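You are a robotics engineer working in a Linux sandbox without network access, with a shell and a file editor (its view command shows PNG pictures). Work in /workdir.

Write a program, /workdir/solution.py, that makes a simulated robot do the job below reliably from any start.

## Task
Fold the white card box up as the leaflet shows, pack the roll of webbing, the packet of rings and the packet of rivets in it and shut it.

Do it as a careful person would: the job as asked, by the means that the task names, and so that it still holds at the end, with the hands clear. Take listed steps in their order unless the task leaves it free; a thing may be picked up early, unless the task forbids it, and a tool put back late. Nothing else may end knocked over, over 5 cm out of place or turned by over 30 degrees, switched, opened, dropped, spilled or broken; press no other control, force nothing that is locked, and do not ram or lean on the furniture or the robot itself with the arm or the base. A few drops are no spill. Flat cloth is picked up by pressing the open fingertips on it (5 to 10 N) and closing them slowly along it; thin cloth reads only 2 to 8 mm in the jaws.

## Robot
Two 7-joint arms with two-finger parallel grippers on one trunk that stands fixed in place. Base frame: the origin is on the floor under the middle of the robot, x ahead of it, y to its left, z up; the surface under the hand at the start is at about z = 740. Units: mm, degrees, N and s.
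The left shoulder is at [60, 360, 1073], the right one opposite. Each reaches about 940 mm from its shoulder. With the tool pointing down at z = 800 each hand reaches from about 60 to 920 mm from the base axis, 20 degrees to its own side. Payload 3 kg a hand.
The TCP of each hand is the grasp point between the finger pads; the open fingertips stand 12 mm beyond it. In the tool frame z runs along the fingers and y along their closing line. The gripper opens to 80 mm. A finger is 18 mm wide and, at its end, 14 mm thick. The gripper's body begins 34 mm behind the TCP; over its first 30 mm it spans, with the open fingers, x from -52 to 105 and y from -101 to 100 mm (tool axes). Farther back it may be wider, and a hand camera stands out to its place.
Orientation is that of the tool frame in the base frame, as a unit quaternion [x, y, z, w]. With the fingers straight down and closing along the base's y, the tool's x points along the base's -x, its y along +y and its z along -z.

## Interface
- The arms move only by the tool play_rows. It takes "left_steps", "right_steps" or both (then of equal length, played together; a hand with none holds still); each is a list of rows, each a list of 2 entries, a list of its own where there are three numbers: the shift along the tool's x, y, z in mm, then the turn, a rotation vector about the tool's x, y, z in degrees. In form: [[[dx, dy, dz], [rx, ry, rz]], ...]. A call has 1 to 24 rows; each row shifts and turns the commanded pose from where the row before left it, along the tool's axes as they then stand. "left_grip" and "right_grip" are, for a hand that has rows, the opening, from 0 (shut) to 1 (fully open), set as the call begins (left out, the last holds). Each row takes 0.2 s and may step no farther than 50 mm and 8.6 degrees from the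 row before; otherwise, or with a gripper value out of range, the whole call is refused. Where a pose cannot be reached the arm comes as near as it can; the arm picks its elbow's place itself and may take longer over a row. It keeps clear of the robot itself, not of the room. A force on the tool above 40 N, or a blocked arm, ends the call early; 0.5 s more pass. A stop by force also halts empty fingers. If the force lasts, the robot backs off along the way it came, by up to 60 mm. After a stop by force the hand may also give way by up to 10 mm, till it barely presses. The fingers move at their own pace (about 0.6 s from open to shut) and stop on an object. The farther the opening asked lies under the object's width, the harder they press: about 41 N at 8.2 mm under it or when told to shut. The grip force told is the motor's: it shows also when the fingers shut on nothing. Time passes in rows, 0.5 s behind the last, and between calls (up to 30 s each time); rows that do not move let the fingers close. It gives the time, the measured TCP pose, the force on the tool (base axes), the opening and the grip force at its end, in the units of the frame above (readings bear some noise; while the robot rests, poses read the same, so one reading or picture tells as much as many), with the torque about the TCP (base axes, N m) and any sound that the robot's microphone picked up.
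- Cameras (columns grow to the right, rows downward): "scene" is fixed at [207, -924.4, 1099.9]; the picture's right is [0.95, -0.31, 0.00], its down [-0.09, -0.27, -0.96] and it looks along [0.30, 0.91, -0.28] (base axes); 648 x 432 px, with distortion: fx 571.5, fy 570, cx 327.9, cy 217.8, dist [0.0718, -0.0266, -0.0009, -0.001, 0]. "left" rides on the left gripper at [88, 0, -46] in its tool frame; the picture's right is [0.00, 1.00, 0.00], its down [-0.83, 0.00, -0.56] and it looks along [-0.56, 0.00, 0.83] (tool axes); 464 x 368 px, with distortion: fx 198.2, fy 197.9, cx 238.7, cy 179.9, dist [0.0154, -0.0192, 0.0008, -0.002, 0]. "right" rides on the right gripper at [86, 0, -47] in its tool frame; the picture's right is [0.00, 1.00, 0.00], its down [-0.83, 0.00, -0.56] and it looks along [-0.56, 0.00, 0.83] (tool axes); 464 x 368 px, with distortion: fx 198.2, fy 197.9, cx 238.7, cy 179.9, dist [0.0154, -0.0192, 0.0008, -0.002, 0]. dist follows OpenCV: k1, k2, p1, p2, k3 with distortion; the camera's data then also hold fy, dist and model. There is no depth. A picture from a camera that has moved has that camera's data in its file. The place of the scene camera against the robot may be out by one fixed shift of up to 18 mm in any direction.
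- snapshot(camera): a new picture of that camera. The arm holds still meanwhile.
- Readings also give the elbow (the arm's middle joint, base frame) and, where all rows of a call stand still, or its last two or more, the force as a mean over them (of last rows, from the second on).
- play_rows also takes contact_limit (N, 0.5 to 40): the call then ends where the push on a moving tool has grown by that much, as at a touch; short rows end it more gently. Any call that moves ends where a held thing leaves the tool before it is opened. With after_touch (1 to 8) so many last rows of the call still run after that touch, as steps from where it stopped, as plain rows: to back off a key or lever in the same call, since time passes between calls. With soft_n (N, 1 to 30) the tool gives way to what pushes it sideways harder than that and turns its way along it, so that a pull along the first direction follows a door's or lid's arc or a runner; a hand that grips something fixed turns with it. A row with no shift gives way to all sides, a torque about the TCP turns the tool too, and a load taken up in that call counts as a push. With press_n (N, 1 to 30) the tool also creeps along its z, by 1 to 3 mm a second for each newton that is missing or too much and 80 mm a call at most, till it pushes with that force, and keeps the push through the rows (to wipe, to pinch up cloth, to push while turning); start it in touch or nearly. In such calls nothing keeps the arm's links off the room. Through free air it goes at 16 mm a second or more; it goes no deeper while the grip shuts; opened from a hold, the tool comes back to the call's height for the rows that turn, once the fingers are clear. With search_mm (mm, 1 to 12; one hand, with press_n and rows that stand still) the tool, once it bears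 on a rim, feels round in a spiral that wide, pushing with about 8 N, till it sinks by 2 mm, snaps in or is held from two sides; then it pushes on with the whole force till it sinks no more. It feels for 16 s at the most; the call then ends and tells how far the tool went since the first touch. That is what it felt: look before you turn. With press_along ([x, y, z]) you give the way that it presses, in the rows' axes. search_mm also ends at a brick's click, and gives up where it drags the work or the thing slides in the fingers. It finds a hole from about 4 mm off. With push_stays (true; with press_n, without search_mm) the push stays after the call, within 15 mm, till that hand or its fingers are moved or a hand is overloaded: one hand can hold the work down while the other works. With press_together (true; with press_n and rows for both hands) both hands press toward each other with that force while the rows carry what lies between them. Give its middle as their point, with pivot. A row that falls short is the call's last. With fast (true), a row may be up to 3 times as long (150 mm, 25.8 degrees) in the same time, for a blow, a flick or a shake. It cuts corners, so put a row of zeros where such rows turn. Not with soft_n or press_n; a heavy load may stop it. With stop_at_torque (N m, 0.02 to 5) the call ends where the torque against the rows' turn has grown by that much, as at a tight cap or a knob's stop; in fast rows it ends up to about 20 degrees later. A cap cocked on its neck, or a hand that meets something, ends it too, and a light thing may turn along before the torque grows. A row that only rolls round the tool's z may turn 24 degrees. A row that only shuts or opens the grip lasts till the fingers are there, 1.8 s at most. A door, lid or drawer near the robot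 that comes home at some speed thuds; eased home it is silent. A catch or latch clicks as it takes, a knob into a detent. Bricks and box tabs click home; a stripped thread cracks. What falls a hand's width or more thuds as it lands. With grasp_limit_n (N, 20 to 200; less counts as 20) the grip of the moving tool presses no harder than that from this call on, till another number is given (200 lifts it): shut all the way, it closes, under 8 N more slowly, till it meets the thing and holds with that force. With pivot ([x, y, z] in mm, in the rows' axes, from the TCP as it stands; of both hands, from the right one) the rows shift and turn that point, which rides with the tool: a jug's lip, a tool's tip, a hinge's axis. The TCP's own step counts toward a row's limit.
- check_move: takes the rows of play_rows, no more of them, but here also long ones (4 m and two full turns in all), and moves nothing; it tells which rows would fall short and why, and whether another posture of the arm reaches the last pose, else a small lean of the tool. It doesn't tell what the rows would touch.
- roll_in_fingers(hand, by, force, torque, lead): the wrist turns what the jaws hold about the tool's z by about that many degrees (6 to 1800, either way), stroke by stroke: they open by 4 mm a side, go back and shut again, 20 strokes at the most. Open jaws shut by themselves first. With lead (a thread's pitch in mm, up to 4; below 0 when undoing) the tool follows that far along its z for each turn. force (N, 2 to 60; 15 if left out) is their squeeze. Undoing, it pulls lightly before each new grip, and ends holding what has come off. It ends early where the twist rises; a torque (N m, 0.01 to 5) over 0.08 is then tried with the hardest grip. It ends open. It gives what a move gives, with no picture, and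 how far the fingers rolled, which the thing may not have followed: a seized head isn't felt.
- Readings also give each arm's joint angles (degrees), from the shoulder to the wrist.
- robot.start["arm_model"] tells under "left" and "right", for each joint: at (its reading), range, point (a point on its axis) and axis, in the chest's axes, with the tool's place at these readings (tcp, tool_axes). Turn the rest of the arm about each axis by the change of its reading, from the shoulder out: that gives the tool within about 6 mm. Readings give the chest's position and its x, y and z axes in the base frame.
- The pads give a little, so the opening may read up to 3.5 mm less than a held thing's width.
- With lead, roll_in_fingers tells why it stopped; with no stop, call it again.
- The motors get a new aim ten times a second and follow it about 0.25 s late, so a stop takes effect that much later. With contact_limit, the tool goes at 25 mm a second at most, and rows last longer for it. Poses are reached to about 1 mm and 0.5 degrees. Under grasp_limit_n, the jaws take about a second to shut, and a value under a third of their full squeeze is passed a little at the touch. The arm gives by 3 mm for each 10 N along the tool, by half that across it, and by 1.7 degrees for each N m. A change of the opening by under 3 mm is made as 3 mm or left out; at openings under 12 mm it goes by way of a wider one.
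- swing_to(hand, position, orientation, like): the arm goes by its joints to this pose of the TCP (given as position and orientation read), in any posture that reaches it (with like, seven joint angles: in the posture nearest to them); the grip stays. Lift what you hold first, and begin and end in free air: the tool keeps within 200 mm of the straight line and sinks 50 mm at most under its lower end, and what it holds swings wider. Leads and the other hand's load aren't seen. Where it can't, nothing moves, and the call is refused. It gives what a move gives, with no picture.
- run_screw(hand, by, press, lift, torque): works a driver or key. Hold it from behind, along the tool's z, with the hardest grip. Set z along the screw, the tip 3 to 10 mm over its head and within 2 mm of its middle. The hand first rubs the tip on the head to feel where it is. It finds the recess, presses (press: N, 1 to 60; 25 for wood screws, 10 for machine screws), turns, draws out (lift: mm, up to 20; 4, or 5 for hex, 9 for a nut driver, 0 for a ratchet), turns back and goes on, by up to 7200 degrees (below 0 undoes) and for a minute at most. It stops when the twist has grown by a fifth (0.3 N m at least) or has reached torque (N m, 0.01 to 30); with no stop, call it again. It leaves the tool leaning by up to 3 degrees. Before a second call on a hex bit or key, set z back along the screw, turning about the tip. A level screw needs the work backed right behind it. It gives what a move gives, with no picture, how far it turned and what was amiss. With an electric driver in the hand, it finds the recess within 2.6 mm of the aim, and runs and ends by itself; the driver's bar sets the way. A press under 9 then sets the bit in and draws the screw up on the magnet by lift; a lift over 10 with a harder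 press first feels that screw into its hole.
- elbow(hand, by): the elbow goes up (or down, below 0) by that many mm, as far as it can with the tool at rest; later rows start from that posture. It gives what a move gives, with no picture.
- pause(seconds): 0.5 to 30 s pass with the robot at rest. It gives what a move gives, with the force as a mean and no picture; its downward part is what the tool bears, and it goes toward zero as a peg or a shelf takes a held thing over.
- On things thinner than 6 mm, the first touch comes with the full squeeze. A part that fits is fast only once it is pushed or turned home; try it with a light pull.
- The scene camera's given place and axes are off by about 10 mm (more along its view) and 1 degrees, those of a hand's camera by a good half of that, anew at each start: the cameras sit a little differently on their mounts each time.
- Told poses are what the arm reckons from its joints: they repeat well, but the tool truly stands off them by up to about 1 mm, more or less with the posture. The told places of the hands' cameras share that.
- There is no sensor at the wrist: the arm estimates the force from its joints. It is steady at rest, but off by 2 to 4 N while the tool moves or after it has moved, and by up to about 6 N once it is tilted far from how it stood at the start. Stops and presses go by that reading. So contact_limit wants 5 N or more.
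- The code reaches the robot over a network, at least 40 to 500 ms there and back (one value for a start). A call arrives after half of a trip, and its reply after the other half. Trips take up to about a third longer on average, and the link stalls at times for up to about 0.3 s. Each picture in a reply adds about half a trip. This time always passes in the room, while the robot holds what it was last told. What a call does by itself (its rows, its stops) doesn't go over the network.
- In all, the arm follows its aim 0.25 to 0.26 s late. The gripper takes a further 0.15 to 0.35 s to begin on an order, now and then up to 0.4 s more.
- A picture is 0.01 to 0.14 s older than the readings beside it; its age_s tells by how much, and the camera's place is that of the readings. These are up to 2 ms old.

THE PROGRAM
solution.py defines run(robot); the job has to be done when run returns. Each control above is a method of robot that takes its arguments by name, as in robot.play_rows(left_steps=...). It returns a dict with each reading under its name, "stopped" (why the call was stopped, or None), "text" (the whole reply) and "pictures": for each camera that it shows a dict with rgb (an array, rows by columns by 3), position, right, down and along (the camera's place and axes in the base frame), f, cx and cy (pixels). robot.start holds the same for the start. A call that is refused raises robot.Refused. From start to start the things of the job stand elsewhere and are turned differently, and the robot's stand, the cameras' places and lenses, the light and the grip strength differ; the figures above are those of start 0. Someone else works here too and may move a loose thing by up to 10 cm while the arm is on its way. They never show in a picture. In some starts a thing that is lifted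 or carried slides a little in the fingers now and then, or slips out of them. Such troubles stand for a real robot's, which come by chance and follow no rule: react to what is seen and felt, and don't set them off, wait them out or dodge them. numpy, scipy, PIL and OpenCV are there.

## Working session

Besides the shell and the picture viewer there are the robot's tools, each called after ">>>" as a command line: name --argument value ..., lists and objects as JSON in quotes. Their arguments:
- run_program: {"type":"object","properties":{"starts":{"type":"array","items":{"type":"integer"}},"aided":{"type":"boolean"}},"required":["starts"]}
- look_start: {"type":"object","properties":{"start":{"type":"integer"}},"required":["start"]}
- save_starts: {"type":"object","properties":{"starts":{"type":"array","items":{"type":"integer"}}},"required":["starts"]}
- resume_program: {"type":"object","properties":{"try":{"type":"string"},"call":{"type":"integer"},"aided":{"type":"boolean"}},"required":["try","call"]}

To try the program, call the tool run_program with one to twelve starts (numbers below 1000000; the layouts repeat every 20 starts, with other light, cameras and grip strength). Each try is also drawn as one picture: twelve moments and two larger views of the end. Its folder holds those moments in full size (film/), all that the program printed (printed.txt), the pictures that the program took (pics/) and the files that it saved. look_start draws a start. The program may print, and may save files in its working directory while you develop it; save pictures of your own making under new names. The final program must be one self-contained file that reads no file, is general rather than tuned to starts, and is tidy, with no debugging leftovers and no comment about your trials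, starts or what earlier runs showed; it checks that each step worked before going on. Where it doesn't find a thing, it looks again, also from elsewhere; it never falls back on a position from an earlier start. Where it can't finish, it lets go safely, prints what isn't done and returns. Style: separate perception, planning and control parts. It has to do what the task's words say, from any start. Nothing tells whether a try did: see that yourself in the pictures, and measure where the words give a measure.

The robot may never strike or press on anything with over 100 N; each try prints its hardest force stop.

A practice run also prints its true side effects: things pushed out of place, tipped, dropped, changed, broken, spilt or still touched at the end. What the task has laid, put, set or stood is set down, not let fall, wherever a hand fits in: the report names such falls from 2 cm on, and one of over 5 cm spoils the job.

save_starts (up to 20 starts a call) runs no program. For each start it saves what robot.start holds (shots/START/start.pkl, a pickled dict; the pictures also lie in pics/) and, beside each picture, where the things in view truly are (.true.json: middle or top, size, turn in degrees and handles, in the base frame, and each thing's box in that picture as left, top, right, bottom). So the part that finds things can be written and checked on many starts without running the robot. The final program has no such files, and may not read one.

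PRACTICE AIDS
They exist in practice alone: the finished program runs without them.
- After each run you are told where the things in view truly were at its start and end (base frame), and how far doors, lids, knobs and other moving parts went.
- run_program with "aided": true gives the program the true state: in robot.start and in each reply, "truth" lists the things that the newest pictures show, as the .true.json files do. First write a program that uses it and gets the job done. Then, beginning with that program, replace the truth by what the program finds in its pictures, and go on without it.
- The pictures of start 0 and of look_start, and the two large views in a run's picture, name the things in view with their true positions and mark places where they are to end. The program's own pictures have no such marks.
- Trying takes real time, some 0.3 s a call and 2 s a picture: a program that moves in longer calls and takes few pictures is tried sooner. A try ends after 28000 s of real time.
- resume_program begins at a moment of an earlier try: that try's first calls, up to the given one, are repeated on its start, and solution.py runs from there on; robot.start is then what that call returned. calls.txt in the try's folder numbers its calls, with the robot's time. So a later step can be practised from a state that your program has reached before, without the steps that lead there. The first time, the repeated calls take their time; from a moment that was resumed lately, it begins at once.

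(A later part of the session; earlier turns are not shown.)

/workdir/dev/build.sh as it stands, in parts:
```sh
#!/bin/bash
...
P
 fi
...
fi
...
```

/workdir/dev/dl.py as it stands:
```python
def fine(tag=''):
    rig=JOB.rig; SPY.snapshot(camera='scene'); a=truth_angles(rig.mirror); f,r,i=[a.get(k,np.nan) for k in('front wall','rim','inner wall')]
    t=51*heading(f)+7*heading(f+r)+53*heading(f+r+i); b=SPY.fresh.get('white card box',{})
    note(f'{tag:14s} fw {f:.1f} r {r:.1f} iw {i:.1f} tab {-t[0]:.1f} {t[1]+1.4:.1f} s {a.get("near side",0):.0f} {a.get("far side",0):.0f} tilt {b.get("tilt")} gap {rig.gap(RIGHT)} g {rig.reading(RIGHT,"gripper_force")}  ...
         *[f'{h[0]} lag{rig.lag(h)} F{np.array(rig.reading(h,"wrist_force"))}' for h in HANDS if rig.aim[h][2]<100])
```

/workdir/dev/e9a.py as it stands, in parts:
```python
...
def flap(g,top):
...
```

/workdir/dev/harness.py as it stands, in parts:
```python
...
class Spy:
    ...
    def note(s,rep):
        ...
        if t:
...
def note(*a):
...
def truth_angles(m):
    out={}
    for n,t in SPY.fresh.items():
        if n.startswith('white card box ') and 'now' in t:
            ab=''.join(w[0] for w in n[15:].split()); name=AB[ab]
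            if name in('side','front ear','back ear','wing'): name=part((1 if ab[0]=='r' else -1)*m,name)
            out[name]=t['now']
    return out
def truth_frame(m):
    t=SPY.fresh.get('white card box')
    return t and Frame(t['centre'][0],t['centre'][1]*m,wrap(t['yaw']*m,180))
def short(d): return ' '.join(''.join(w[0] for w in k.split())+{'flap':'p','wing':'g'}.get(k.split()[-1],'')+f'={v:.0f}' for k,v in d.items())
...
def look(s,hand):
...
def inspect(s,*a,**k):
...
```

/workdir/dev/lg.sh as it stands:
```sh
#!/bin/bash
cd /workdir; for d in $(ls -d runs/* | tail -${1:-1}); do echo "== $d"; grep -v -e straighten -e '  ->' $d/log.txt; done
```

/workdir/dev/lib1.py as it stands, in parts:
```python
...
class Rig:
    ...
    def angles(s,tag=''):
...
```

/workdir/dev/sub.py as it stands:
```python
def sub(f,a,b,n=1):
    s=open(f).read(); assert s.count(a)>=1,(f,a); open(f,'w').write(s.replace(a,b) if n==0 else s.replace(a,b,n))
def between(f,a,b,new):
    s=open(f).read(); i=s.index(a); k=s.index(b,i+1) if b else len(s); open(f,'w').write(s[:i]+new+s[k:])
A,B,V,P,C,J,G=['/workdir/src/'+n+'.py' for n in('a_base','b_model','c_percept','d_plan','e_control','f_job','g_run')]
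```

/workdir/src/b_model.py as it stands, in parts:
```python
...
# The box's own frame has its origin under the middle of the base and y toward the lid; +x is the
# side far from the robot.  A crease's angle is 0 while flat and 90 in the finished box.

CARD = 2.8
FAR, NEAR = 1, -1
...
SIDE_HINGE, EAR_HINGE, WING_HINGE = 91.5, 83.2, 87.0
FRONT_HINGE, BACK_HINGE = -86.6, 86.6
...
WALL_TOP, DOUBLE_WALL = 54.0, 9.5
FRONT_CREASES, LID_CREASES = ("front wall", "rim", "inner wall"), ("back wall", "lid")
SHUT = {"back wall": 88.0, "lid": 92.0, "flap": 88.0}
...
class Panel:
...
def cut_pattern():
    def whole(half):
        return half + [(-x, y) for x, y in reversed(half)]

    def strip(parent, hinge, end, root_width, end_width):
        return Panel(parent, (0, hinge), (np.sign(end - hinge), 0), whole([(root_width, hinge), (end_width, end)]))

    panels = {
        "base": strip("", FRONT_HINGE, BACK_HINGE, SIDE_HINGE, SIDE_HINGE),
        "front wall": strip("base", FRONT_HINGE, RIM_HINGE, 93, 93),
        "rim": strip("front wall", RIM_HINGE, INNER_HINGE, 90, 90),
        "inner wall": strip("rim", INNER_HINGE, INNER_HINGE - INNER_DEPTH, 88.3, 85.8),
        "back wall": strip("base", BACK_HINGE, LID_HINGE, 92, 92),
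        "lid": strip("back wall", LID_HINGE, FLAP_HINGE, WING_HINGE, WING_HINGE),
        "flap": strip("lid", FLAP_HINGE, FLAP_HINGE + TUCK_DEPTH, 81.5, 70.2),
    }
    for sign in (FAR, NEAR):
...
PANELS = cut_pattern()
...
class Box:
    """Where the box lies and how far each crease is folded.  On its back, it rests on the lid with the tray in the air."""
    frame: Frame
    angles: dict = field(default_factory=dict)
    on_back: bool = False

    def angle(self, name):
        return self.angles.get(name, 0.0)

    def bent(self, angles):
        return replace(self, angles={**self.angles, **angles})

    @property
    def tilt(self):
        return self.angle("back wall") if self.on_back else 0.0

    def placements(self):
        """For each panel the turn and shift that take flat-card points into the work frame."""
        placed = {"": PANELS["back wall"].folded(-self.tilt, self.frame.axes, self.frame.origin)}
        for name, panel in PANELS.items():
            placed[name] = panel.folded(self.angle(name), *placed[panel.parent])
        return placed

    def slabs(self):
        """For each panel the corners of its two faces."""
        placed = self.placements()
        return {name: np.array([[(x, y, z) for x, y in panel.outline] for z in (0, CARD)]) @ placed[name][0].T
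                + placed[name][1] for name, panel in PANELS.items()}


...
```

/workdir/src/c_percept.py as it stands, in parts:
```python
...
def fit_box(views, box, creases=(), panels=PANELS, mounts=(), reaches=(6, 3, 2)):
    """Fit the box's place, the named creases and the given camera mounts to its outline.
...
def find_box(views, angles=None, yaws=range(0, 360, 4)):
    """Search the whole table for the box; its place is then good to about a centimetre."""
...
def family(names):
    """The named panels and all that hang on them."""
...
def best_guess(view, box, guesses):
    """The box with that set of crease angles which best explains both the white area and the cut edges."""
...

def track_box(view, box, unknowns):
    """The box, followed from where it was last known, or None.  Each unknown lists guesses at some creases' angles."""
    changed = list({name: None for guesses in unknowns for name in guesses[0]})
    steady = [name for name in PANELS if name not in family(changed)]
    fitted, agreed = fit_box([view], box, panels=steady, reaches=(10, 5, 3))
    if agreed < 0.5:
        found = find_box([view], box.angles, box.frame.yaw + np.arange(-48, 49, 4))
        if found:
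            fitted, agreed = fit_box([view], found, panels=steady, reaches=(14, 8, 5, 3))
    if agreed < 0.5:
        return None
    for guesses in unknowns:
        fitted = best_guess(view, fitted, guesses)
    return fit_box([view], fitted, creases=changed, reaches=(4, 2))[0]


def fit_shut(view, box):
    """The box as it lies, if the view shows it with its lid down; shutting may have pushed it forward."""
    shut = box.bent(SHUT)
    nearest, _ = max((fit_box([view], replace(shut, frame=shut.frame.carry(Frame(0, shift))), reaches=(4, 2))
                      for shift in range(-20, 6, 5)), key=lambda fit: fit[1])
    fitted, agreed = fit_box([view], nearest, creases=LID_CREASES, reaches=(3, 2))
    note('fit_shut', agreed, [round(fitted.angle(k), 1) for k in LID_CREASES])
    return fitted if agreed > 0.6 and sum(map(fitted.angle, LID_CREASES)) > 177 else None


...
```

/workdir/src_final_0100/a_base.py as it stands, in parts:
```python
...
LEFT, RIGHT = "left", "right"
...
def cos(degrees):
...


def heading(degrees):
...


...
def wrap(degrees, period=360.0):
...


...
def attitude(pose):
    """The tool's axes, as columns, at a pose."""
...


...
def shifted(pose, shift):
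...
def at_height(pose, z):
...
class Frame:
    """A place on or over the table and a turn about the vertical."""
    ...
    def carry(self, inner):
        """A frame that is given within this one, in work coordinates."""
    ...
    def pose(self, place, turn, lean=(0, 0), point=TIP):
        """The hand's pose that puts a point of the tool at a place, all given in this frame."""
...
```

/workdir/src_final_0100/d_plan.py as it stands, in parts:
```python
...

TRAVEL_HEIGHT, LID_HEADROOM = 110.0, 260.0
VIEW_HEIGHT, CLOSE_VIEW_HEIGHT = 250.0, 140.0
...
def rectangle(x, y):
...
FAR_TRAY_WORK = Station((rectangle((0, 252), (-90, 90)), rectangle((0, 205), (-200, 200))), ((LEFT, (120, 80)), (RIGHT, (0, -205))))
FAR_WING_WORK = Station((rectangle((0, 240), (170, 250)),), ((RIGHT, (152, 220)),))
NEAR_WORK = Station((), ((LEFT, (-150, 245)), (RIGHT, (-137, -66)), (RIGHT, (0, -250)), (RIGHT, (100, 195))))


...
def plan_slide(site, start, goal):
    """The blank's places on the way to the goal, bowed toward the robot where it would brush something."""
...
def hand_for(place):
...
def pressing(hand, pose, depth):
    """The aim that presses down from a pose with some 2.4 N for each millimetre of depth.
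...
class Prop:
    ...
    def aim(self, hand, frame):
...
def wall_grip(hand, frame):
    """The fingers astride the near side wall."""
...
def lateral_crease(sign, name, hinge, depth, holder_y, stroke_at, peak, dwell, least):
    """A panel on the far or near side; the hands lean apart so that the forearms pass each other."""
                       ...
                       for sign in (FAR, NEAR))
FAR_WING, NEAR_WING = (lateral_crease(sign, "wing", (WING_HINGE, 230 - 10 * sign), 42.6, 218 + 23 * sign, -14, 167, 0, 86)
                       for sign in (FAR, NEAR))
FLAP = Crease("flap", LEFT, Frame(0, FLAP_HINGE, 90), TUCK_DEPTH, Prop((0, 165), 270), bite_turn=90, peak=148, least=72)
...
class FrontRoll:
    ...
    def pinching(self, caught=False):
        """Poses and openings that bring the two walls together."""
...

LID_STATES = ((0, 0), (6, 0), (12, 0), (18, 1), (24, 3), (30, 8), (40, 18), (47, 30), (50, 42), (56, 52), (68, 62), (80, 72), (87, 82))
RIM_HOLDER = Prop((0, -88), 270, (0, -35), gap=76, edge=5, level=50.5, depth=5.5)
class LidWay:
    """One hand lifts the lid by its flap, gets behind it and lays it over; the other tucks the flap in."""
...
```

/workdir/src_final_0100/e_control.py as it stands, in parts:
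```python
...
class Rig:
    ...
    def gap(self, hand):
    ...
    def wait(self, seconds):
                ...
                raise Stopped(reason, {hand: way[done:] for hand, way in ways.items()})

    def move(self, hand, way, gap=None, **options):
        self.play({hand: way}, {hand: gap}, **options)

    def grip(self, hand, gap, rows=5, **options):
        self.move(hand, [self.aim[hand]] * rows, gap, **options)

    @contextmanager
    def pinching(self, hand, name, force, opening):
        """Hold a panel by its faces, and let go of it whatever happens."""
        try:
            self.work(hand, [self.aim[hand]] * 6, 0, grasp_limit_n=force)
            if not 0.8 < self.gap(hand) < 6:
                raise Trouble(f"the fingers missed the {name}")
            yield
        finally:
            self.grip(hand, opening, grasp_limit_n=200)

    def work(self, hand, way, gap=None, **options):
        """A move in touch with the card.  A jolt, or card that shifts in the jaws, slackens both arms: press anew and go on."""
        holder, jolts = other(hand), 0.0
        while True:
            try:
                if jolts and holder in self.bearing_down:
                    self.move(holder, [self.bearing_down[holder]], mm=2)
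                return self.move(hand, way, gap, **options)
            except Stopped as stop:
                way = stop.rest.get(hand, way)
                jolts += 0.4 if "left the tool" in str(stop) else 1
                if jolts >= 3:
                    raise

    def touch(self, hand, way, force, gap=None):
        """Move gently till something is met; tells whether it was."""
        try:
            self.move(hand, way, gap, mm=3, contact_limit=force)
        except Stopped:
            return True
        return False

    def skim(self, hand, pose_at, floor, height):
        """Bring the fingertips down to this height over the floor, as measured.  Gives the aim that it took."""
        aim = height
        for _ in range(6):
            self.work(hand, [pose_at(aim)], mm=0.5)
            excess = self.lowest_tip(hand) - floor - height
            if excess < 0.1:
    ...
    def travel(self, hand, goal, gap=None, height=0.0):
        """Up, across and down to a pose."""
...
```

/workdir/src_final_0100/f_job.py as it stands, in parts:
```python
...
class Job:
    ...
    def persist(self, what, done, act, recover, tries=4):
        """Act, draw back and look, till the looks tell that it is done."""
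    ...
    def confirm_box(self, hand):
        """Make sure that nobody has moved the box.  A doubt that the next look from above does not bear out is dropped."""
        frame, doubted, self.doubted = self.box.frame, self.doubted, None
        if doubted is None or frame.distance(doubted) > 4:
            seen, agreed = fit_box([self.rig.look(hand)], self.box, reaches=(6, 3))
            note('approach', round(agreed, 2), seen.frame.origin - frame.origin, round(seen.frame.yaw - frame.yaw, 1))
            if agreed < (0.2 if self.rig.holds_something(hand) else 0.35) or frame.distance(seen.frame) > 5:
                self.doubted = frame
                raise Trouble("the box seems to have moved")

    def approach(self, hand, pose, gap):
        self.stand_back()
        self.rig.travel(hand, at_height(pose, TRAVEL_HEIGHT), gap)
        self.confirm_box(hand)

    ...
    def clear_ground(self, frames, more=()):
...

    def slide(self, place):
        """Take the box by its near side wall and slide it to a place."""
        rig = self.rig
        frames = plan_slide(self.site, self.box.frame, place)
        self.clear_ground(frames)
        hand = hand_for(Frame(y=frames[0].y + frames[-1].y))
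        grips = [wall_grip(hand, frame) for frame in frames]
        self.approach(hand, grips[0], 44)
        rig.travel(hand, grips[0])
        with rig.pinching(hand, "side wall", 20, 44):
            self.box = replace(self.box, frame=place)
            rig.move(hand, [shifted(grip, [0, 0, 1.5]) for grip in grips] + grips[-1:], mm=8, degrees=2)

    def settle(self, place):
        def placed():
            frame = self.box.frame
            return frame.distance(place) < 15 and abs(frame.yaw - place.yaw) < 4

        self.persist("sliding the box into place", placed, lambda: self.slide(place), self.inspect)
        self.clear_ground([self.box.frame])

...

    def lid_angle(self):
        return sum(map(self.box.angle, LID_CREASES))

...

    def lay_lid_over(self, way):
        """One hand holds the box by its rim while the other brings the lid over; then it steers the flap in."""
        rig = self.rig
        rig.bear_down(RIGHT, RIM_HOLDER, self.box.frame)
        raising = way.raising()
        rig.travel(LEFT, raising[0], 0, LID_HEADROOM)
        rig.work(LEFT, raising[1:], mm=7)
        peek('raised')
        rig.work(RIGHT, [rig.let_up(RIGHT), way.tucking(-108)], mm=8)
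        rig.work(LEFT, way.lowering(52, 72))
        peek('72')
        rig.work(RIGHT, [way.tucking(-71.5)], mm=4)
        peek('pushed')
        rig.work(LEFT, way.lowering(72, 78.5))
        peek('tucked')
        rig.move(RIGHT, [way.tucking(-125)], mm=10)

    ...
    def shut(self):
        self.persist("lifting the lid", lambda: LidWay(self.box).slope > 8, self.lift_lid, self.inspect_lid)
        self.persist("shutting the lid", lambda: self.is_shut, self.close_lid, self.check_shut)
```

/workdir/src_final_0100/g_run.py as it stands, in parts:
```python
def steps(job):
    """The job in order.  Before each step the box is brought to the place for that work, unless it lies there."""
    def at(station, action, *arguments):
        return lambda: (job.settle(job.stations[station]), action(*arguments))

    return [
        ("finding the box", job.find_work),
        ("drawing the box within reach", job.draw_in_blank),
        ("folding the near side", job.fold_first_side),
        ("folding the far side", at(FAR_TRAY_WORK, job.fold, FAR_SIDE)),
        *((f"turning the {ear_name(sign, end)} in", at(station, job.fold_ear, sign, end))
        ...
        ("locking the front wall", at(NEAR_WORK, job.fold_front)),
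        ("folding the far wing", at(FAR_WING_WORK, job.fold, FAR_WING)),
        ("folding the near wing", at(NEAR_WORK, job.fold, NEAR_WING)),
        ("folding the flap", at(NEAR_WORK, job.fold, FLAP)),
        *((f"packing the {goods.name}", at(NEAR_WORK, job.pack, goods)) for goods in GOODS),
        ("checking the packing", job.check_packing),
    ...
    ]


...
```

View /workdir/view/a.png

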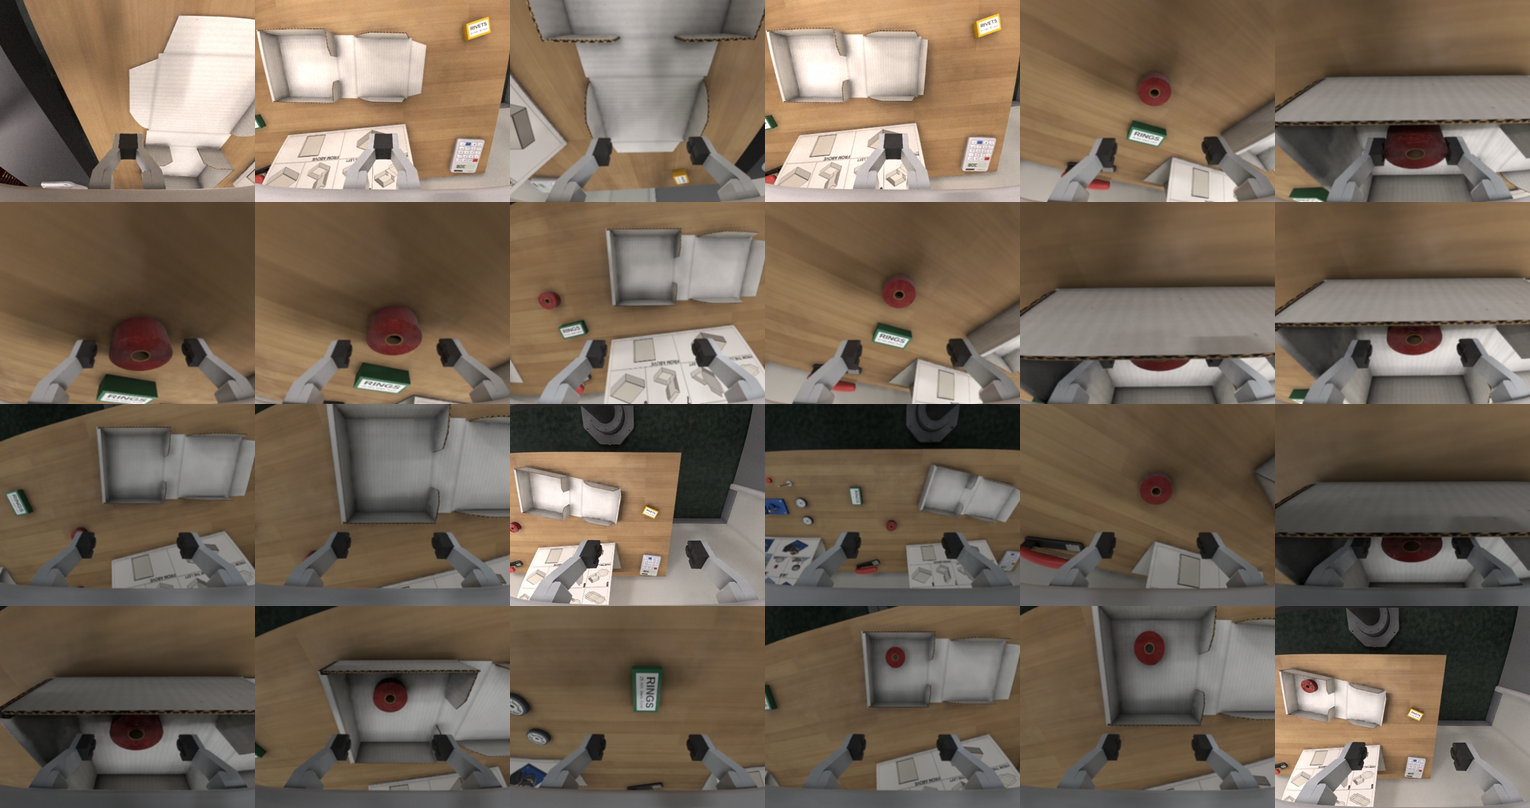

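```bash
cd /workdir; for d in 081_start13 099_start8 101_start17; do echo == $d; grep -i moved runs/$d/printed.txt; grep -B2 -A2 -E "approach (0\.[0-3]|0 )" runs/$d/log.txt | cut -c1-150 | head -24; done; echo; cat runs/{099,10[0-7]}_*/log.txt | grep approach | awk '{print $3}' | sort -n | awk '{a[NR]=$1} END{print NR, a[1],a[5],a[10],a[20],a[50],a[int(NR/2)]}'
```

```text
== 081_start13
packing the packet of rings: the box seems to have moved
[327] == packing the packet of rings
[338] picked packet of rings 45.2 46 Frame(x=np.float64(604.9616450084295), y=np.float64(-532.9092312774127), yaw=np.float64(62.51436986177086), z=0.0
[341] approach 0.32 [-1.4 -1.3  0. ] -0.2
[347] straighten right [ 35. -26. -38. 160. -24.  44.  18.]
[348]    -> [  0. -22.   0. 161.   0.  40.   0.]
== 099_start8
locking the front wall: the box seems to have moved
[240] rolled         fw 64.0 r 15.8 iw 104.1 tab 29.3 50.5 s 90 90 tilt 0 gap 55.6 g 0.0 clicks 0 l lag[2.9 0.6 7.4] F[ 3.1  5.7 15.3] r lag[-0.6 -0.2
[263] inspect t=599 box 543.5 -79.7 -8.6 err 2.5 -0.7 0.4 | est fw=47 r=41 iw=75 | true iw=64 fs=92 r=5 fw=41 ns=92
[267] approach 0.33 [-0.2  0.8  0. ] 0.0
[271] inspect t=616 box 543.2 -79.1 -8.7 err 2.2 -0.1 0.3 | est fw=42 r=16 iw=68 | true 
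[282] rolled         fw 78.4 r 13.1 iw 109.2 tab 39.5 39.6 s 92 91 tilt 0 gap 56.0 g 0.1 clicks 0 l lag[ 1.8 -0.4  7.3] F[ 0.6  2.6 15.4] r lag[-0.4  
== 101_start17
packing the packet of rings: the box seems to have moved

467 0.3 0.41 0.44 0.49 0.6 0.82
```

```bash
cd /workdir/dev; cp ../src_final_0100/*.py ../src/; cat > p1.py <<'EOF'
from sub import *
sub(B,'''# side far from the robot.  A crease's angle is 0 while flat and 90 in the finished box.''','''# side far from the robot.  A crease's angle is 0 while flat and 90 in the finished box.  The base's
# own angle tells how far the box is tipped up about the back wall's crease.''')
sub(B,'strip("", FRONT_HINGE, BACK_HINGE,','strip("", BACK_HINGE, FRONT_HINGE,')
sub(B,'''FRONT_CREASES, LID_CREASES = ("front wall", "rim", "inner wall"), ("back wall", "lid")''','''FRONT_CREASES, LID_CREASES, ROCKER = ("front wall", "rim", "inner wall"), ("back wall", "lid"), ("base", "back wall")''')
sub(B,'''    def placements(self):''','''    @property
    def loose(self):
        """The angles at which the tray or the lid hangs in the air, and which any touch may change a little."""
        return [name for name in ROCKER if self.angle(name) > 5]

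    def placements(self):''')
between(V,'def track_box','def fit_shut','''def track_box(view, box, unknowns):
    """The box, followed from where it was last known, or None.  Each unknown lists guesses at some creases' angles."""
    changed = list({name: None for guesses in unknowns for name in guesses[0]})
    steady = [name for name in PANELS if name not in family(changed)]
    if not steady:
        return track_box(view, best_guess(view, box, unknowns[0]), ())
    loose = [name for name in box.loose if name not in changed]
    fitted, agreed = fit_box([view], box, loose, steady, reaches=(10, 5, 3))
    if agreed < 0.5:
        found = find_box([view], box.angles, box.frame.yaw + np.arange(-48, 49, 4))
        if found:
            fitted, agreed = fit_box([view], found, loose, steady, reaches=(14, 8, 5, 3))
    note('track', round(agreed, 2))
    if agreed < 0.5:
        return None
    for guesses in unknowns:
        fitted = best_guess(view, fitted, guesses)
    return fit_box([view], fitted, changed + loose, reaches=(4, 2))[0]


''')
sub(P,'TRAVEL_HEIGHT, LID_HEADROOM = 110.0, 260.0','TRAVEL_HEIGHT, TIPPED_HEADROOM, LID_HEADROOM = 110.0, 205.0, 260.0')
sub(P,'rectangle((0, 240), (170, 250)),), ((RIGHT, (152, 220)),))','rectangle((0, 240), (190, 275)),), ((RIGHT, (152, 242)),))')
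sub(P,'''(RIGHT, (100, 195))))
''','''(RIGHT, (100, 221))))
''')
sub(P,'''FAR_WING, NEAR_WING = (lateral_crease(sign, "wing", (WING_HINGE, 230 - 10 * sign), 42.6, 218 + 23 * sign, -14, 167, 0, 86)
                       for sign in (FAR, NEAR))''','''FAR_WING = lateral_crease(FAR, "wing", (WING_HINGE, 242), 42.6, 263, -14, 169, 0, 86)
NEAR_WING = lateral_crease(NEAR, "wing", (WING_HINGE, 264), 42.6, 221, -10, 169, 0, 86)''')
sub(P,'''LID_STATES = ''','''UPRIGHT, TIPPED_REST = 90.0, 39.0
ROCKER_STATES = [dict(zip(ROCKER, (tilt, back))) for back in range(0, 60, 3) for tilt in {0, back}]


def front_grip(frame, tilt, height=26.0):
    """The fingers astride the double front wall, with the tray tipped up this far."""
    along = BACK_HINGE - FRONT_HINGE - 4
    place = along * heading(180 - tilt) + (height - CARD / 2) * heading(90 - tilt) + [BACK_HINGE, CARD / 2]
    return frame.pose([0, *place], 180, (0, tilt))


def tipping(frame, start, end):
    return [front_grip(frame, tilt) for tilt in np.linspace(start, end, int(abs(end - start) / 2) + 2)]


LID_STATES = ''')
sub(C,'''    def pinching(self, hand, name, force, opening):
        """Hold a panel by its faces, and let go of it whatever happens."""
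        try:
            self.work(hand, [self.aim[hand]] * 6, 0, grasp_limit_n=force)
            if not 0.8 < self.gap(hand) < 6:''','''    def pinching(self, hand, name, force, opening, thickness=CARD):
        """Hold a wall by its faces, and let go of it whatever happens."""
        try:
            self.work(hand, [self.aim[hand]] * 6, 0, grasp_limit_n=force)
            if not -2 < self.gap(hand) - thickness < 3.2:''')
sub(J,'seen, agreed = fit_box([self.rig.look(hand)], self.box, reaches=(6, 3))','seen, agreed = fit_box([self.rig.look(hand)], self.box, self.box.loose, reaches=(6, 3))')
sub(J,'self.rig.travel(hand, at_height(pose, TRAVEL_HEIGHT), gap)\n        self.confirm_box','self.rig.travel(hand, at_height(pose, max(pose[2], TRAVEL_HEIGHT)), gap)\n        self.confirm_box')
between(J,'    def slide(self','    def settle','''    @contextmanager
    def holding_tray(self):
        """Take the tray by its front wall, however far it is tipped up, and back out along the fingers afterwards."""
        rig, frame, tilt = self.rig, self.box.frame, self.box.angle("base")
        rig.headroom = TIPPED_HEADROOM
        self.approach(LEFT, front_grip(frame, tilt, 125), 44)
        try:
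            rig.move(LEFT, [front_grip(frame, tilt)], mm=14)
            with rig.pinching(LEFT, "front wall", 25, 44, DOUBLE_WALL):
                fine('tray held')
                yield
        finally:
            fine('tray free')
            rig.move(LEFT, [shifted(rig.aim[LEFT], -60 * attitude(rig.aim[LEFT])[:, 2])], mm=12)

    def slide(self, place):
        """Slide the box to a place by its near side wall or, while it lies on its back, by its front wall."""
        rig = self.rig
        frames = plan_slide(self.site, self.box.frame, place)
        self.clear_ground(frames)
        if "base" in self.box.loose:
            hand, grips, holding = LEFT, [front_grip(frame, self.box.angle("base")) for frame in frames], self.holding_tray()
        else:
            hand = hand_for(Frame(y=frames[0].y + frames[-1].y))
            grips, holding = [wall_grip(hand, frame) for frame in frames], rig.pinching(hand, "side wall", 20, 44)
            self.approach(hand, grips[0], 44)
            rig.travel(hand, grips[0])
        with holding:
            self.box = replace(self.box, frame=place)
            rig.move(hand, [shifted(grip, [0, 0, 1.5]) for grip in grips] + grips[-1:], mm=8, degrees=2)

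''')
between(J,'    def lid_angle','    def lay_lid_over','''    def inspect_rocker(self):
        self.inspect(110, [ROCKER_STATES])

    def raise_back_wall(self):
        """Bend its crease with the tray as the lever: the lid stays on the table, which then backs the wings and the flap."""
        def tip_up():
            with self.holding_tray():
                self.rig.work(LEFT, tipping(self.box.frame, self.box.angle("base"), UPRIGHT))
                fine('upright')
                self.rig.wait(8)
                self.rig.work(LEFT, tipping(self.box.frame, UPRIGHT, TIPPED_REST))

        self.persist("raising the back wall", lambda: self.box.angle("base") > 28, tip_up, self.inspect_rocker)

    def set_tray_down(self):
        """This lifts the lid.  Handling has worked the inner wall up a little, so the palm seats it again."""
        def tip_back():
            rig, frame = self.rig, self.box.frame
            with self.holding_tray():
                rig.work(LEFT, tipping(frame, self.box.angle("base"), 0))
                fine('down')
                seat = front_grip(frame, 0, 24)
                rig.work(LEFT, [seat] * 4, 12)
                for depth in (4, 7, 9, 11):
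                    rig.work(LEFT, [pressing(LEFT, seat, depth)], mm=1)
                    fine(f'seat {depth}')
                rig.work(LEFT, [seat], mm=3)

        self.persist("setting the tray down", lambda: self.box.loose == ["back wall"], tip_back, self.inspect_rocker)

    def lid_angle(self):
        return sum(map(self.box.angle, LID_CREASES))

''')
sub(J,'''        self.persist("lifting the lid", lambda: LidWay(self.box).slope > 8, self.lift_lid, self.inspect_lid)
''','')
sub(G,'''        ("folding the far wing"''','''        ("raising the back wall", at(NEAR_WORK, job.raise_back_wall)),
        ("folding the far wing"''')
sub(G,'''        *((f"packing''','''        ("setting the tray down", job.set_tray_down),
        *((f"packing''')
H='/workdir/dev/harness.py'
sub(H,"    return out\ndef truth_frame","    if 'tilt' in SPY.fresh.get('white card box',{}): out['base']=SPY.fresh['white card box']['tilt']\n    return out\ndef truth_frame")
sub(H,"    return t and Frame(t['centre'][0],t['centre'][1]*m,wrap(t['yaw']*m,180))","    a=t and t.get('tilt',0); return t and Frame(t['centre'][0],t['centre'][1]*m,wrap(t['yaw']*m,180)).carry(Frame(0,-86.6*(1-cos(a))))")
sub('/workdir/dev/dl.py',"""tilt {b.get("tilt")} gap {rig.gap(RIGHT)}""","""tilt {b.get("tilt")} bw {a.get("back wall")} l {a.get("lid")} gap {rig.gap(LEFT)} {rig.gap(RIGHT)}""")
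sub('/workdir/dev/dl.py',"if rig.aim[h][2]<100","if rig.aim[h][2]<190")
EOF
python p1.py; cd ..; sed 's/LAST.,9/LAST'"'"',14/' dev/d4.py > dev/d5.py; cat dev/d5.py; bash dev/build.sh d5.py runs/099_start0/c239.pkl 9
```

```text
PEEK=0
def run(robot):
    j=begin(robot); plan=steps(j)
    for name,action in plan[globals().get('FIRST',0):globals().get('LAST',14)]:
        note('==',name)
        try: action()
        except (GiveUp,Trouble) as e: say('END',name,type(e).__name__,e); break
    else: say('DONE')
```

>>> resume_program --try "099_start0" --call 239 --aided true

```text
start 0: the program ran to its end; ended at 1026 s after 173 calls; force stops 0; side effects: none; picture: runs/111_start0/film.png
truly, at the start (base frame, mm): white card box middle [493.0, -49.0, 741.0], turned 0.0 degrees; roll of webbing middle [401.0, -391.0, 750.0], turned 9.0 degrees; white card box inside top [493.0, -48.0, 743.0], turned 0.0 degrees; packet of rings middle [683.0, -334.0, 750.0], turned 109.0 degrees; packet of rivets middle [546.0, 404.0, 750.0], turned -165.0 degrees; white card box lid middle [493.0, 170.0, 741.0], turned to 0.0 degrees (shut 90.0, open 0.0); white card box back wall middle [493.0, 63.0, 741.0], turned to -0.0 degrees (shut 90.0, open 0.0); white card box right lid wing middle [600.0, 173.0, 741.0], turned to 0.0 degrees (shut 90.0, open 0.0); white card box right back ear middle [610.0, 62.0, 741.0], turned to 0.0 degrees (shut 90.0, open 0.0); white card box left lid wing middle [386.0, 173.0, 741.0], turned to 0.0 degrees (shut 90.0, open 0.0); white card box lid flap middle [494.0, 272.0, 741.0], turned to 0.0 degrees (shut 90.0, open 0.0); white card box left back ear middle [376.0, 63.0, 741.0], turned to 0.0 degrees (shut 90.0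, open 0.0); white card box inner wall middle [492.0, -219.0, 741.0], turned to -0.0 degrees (shut 90.0, open 0.0); white card box right side middle [610.0, -50.0, 741.0], turned to 0.0 degrees (shut 90.0, open 0.0); white card box wall top middle [492.0, -191.0, 741.0], turned to -0.0 degrees (shut 90.0, open 0.0); white card box front wall middle [493.0, -162.0, 741.0], turned to -0.0 degrees (shut 90.0, open 0.0)
truly, at the end (base frame, mm): white card box middle [469.0, -103.0, 741.0], turned -11.0 degrees; roll of webbing middle [407.0, -463.0, 750.0], turned 9.0 degrees; white card box inside top [469.0, -101.0, 743.0], turned -11.0 degrees; packet of rings middle [683.0, -334.0, 750.0], turned 109.0 degrees; packet of rivets middle [546.0, 404.0, 750.0], turned -165.0 degrees; white card box right lid wing middle [588.0, 67.0, 833.0], turned to 96.3 degrees (shut 90.0, open 0.0); white card box lid flap middle [518.0, 152.0, 878.0], turned to 75.4 degrees (shut 90.0, open 0.0); white card box lid middle [507.0, 91.0, 814.0], turned to -1.2 degrees (shut 90.0, open 0.0); white card box right back ear middle [548.0, -32.0, 768.0], turned to 87.2 degrees (shut 90.0, open 0.0); white card box wall top middle [453.0, -184.0, 794.0], turned to 70.7 degrees (shut 90.0, open 0.0); white card box left lid wing middle [419.0, 100.0, 833.0], turned to 87.2 degrees (shut 90.0, open 0.0); white card box back wall middle [489.0, 3.0, 756.0], turned to 34.0 degrees (shut 90.0, open 0.0); white card box front wall middle [452.0, -188.0, 767.0], turned to 89.8 degrees (shut 90.0, open 0.0); white card box inner wall middle [454.0, -181.0, 770.0], turned to 108.1 degrees (shut 90.0, open 0.0); white card box right side middle [559.0, -120.0, 767.0], turned to 88.4 degrees (shut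 90.0, open 0.0); white card box left back ear middle [423.0, -8.0, 767.0], turned to 87.4 degrees (shut 90.0, open 0.0)
truly, parts that move: white card box lid turns from 90 (shut) to 0 (open) degrees: 0 at the start, -1.2 to 7.1 on the way, -1.2 at the end; white card box back wall turns from 90 (shut) to 0 (open) degrees: -0 at the start, -0 to 87.4 on the way, 34 at the end; white card box right lid wing turns from 90 (shut) to 0 (open) degrees: 0 at the start, 0 to 170.2 on the way, 96.3 at the end; white card box right back ear turns from 90 (shut) to 0 (open) degrees: 0 at the start, 0 to 89.4 on the way, 87.2 at the end; white card box left lid wing turns from 90 (shut) to 0 (open) degrees: 0 at the start, 0 to 165.3 on the way, 87.2 at the end; white card box lid flap turns from 90 (shut) to 0 (open) degrees: 0 at the start, 0 to 143.3 on the way, 75.4 at the end; white card box left back ear turns from 90 (shut) to 0 (open) degrees: 0 at the start, 0 to 89.5 on the way, 87.4 at the end; white card box inner wall turns from 90 (shut) to 0 (open) degrees: -0 at the start, -0 to 108.5 on the way, 108.1 at the end
DONE
```

```bash
cd /workdir; bash dev/lg.sh | cut -c1-200
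```

```text
== runs/111_start0
[239] == raising the back wall
[243] approach 0.69 [-1.1  1.9  0. ] 0.0
[246] tray held      fw 89.7 r 79.3 iw 101.0 tab 6.6 0.7 s 90 89 tilt 0 bw -0.0 l 0.0 gap 9.2 80.0 g 0.0 clicks 0 l lag[ 0.1 -0.1 -0.2] F[ 0.3 -0.5  0.1]
[249] upright        fw 90.5 r 77.0 iw 103.4 tab 6.4 0.9 s 90 89 tilt 89 bw 87.3 l 1.3 gap 9.2 80.0 g 0.1 clicks 0 l lag[-0.6  0.2  2.3] F[ 2.6 -1.   1.2]
[254] tray free      fw 89.7 r 74.7 iw 104.3 tab 7.7 1.3 s 90 89 tilt 37 bw 37.6 l -0.3 gap 44.2 80.0 g 0.2 clicks 0 l lag[-0.5 -0.2  3.7] F[1.8 0.1 0.6]
[259] track 0.91
[259] inspect t=659 box 463.4 -103.0 -10.7 err -0.2 1.1 0.3 | est b=36 bw=36 | true r=75 fs=89 iw=104 fw=90 fbe=88 ns=90 bw=38 nbe=88 b=37
[259] == folding the far wing
[263] approach 0.75 [0.3 1.3 0. ] -0.1
[266] tray held      fw 89.8 r 74.6 iw 105.6 tab 6.6 1.3 s 90 89 tilt 37 bw 37.1 l -0.7 gap 9.2 80.0 g 0.0 clicks 0 l lag[-0.5 -0.2 -0.6] F[ 2.1 -2.5  1. ]
[269] tray free      fw 89.7 r 73.4 iw 105.5 tab 7.7 1.5 s 90 89 tilt 36 bw 36.9 l -0.6 gap 44.2 80.0 g 0.1 clicks 0 l lag[ 0.2  0.3 -0.4] F[ 1.2 -1.8 -0.1]
[274] approach 0.88 [1.1 3.3 0. ] 0.1
[281] bite far wing dz 0.39 z 0.9 then 2.5 resisted 6.1
[282]    left 6.3
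[296] track 0.84
[296] inspect t=755 box 442.2 -101.4 -5.5 err -0.4 2.1 -0.5 | est b=35 bw=35 fwg=86 | true fwg=86 r=73 bw=36
[300] approach 0.86 [-0.8  0.5  0. ] -0.0
[317] track 0.83
[317] inspect t=810 box 441.0 -100.7 -5.4 err -0.6 2.8 -0.4 | est b=34 bw=34 fwg=95 | true fwg=96
[317] == folding the near wing
[321] approach 0.71 [0.2 1.2 0. ] -0.0
[324] tray held      fw 89.8 r 73.2 iw 107.0 tab 6.5 1.4 s 90 89 tilt 35 bw 35.5 l -0.9 gap 9.2 0.0 g 30.5 clicks 0 l lag[ 0.  -0.2 -0.6] F[ 1.6 -1.6  2. ]
[327] tray free      fw 89.8 r 72.0 iw 106.8 tab 7.8 1.6 s 90 89 tilt 35 bw 35.7 l -0.9 gap 44.2 0.0 g 30.1 clicks 0 l lag[ 0.  -0.2 -0.3] F[1.3 0.  0.9]
[332] approach 0.89 [1.8 2.4 0. ] -0.1
[345] bite near wing dz -0.06 z 0.3 then 0.8 resisted 4.1
[346]    left 3.3
[360] track 0.86
[360] inspect t=912 box 469.7 -102.0 -11.0 err 0.7 2.4 -0.0 | est b=34 bw=33 nwg=87 | true nwg=87
[360] == folding the flap
[364] approach 0.7 [-0.7 -2.1  0. ] -0.2
[371] bite flap dz -0.12 z 0.9 then 0.9 resisted 4.0
[372]    left 4.8
[385] track 0.83
[385] inspect t=975 box 469.0 -103.5 -11.1 err -0.0 2.9 -0.1 | est b=34 bw=34 fp=77 | true fp=76
[385] == setting the tray down
[389] approach 0.68 [-0.  1.  0.] -0.0
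[392] tray held      fw 89.9 r 71.7 iw 108.4 tab 6.6 1.6 s 90 88 tilt 34 bw 34.5 l -1.1 gap 9.0 70.4 g 0.0 clicks 0 l lag[-0.  -0.4 -0.1] F[ 1.8 -1.2  1. ]
[394] down           fw 89.9 r 71.6 iw 108.5 tab 6.5 1.6 s 90 88 tilt 1 bw 34.1 l -1.1 gap 9.0 70.4 g 0.1 clicks 0 l lag[ 0.4 -0.3  0.9] F[ 1.6 -1.3 -0.1]
[397] seat 4         fw 89.8 r 70.7 iw 108.1 tab 7.7 1.8 s 90 88 tilt 0 bw 33.8 l -1.2 gap 12.0 70.4 g 0.1 clicks 0 l lag[ 0.  -0.3  1.1] F[ 0.4 -1.6 -0.1]
[399] seat 7         fw 89.8 r 70.7 iw 108.1 tab 7.7 1.8 s 90 88 tilt 0 bw 33.9 l -1.2 gap 12.0 70.4 g 0.1 clicks 0 l lag[ 0.  -0.3  0.3] F[ 0.1 -0.4  0.7]
[401] seat 9         fw 89.8 r 70.7 iw 108.1 tab 7.7 1.8 s 90 88 tilt 0 bw 33.9 l -1.2 gap 12.0 70.4 g 0.0 clicks 0 l lag[-0.1 -0.4 -0.2] F[ 1.1 -0.8  0.6]
[403] seat 11        fw 89.8 r 70.7 iw 108.1 tab 7.7 1.8 s 90 88 tilt 0 bw 34.0 l -1.2 gap 12.0 70.4 g 0.1 clicks 0 l lag[-0. -1.  1.] F[ 0.8 -0.1  0.1]
[406] tray free      fw 89.8 r 70.7 iw 108.1 tab 7.7 1.8 s 90 88 tilt 0 bw 34.0 l -1.2 gap 44.0 70.4 g 0.0 clicks 0 l lag[ 0.1 -0.1  0.3] F[ 0.6 -0.4 -0.4]
[412] track 0.71
[412] inspect t=1026 box 469.1 -100.8 -10.9 err 0.1 2.2 0.1 | est b=0 bw=33 | true b=0
```

```bash
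cd /workdir; ls; ls src dev src_final_0100; wc -l src/* solution.py dev/final_0100.py
```

```text
__pycache__
dev
pics
runs
shots
sites
solution.py
src
src_bak_0010
src_bak_2140
src_bak_2225
src_bak_2340
src_final_0100
start0
view
dev:
arm.py
build.sh
cam.py
colstat.py
d1.py
d2.py
d3.py
d4.py
d5.py
dl.py
e1.py
e10.py
e11.py
e12.py
e13.py
e3.py
e4.py
e5.py
e6.py
e7.py
e8.py
e9.py
e9a.py
e_catch.py
e_latch.py
e_latch2.py
e_rest.py
e_tip.py
e_unfold.py
feas.py
feas2.py
feas3.py
final_0100.py
fl.sh
geo.py
harness.py
lg.sh
lib0.py
lib1.py
mk.sh
ops.py
p1.py
pt.py
s1.py
sites.py
sub.py
t1.py
t2.py
t3.py
t4.py
t5.py
t6.py
t7.py
t8.py
t9.py
vw.py

src:
a_base.py
b_model.py
c_percept.py
d_plan.py
e_control.py
f_job.py
g_run.py

src_final_0100:
a_base.py
b_model.py
c_percept.py
d_plan.py
e_control.py
f_job.py
g_run.py
   150 src/a_base.py
   135 src/b_model.py
   399 src/c_percept.py
   557 src/d_plan.py
   243 src/e_control.py
   627 src/f_job.py
    38 src/g_run.py
  2242 solution.py
  2063 dev/final_0100.py
  6454 total
```

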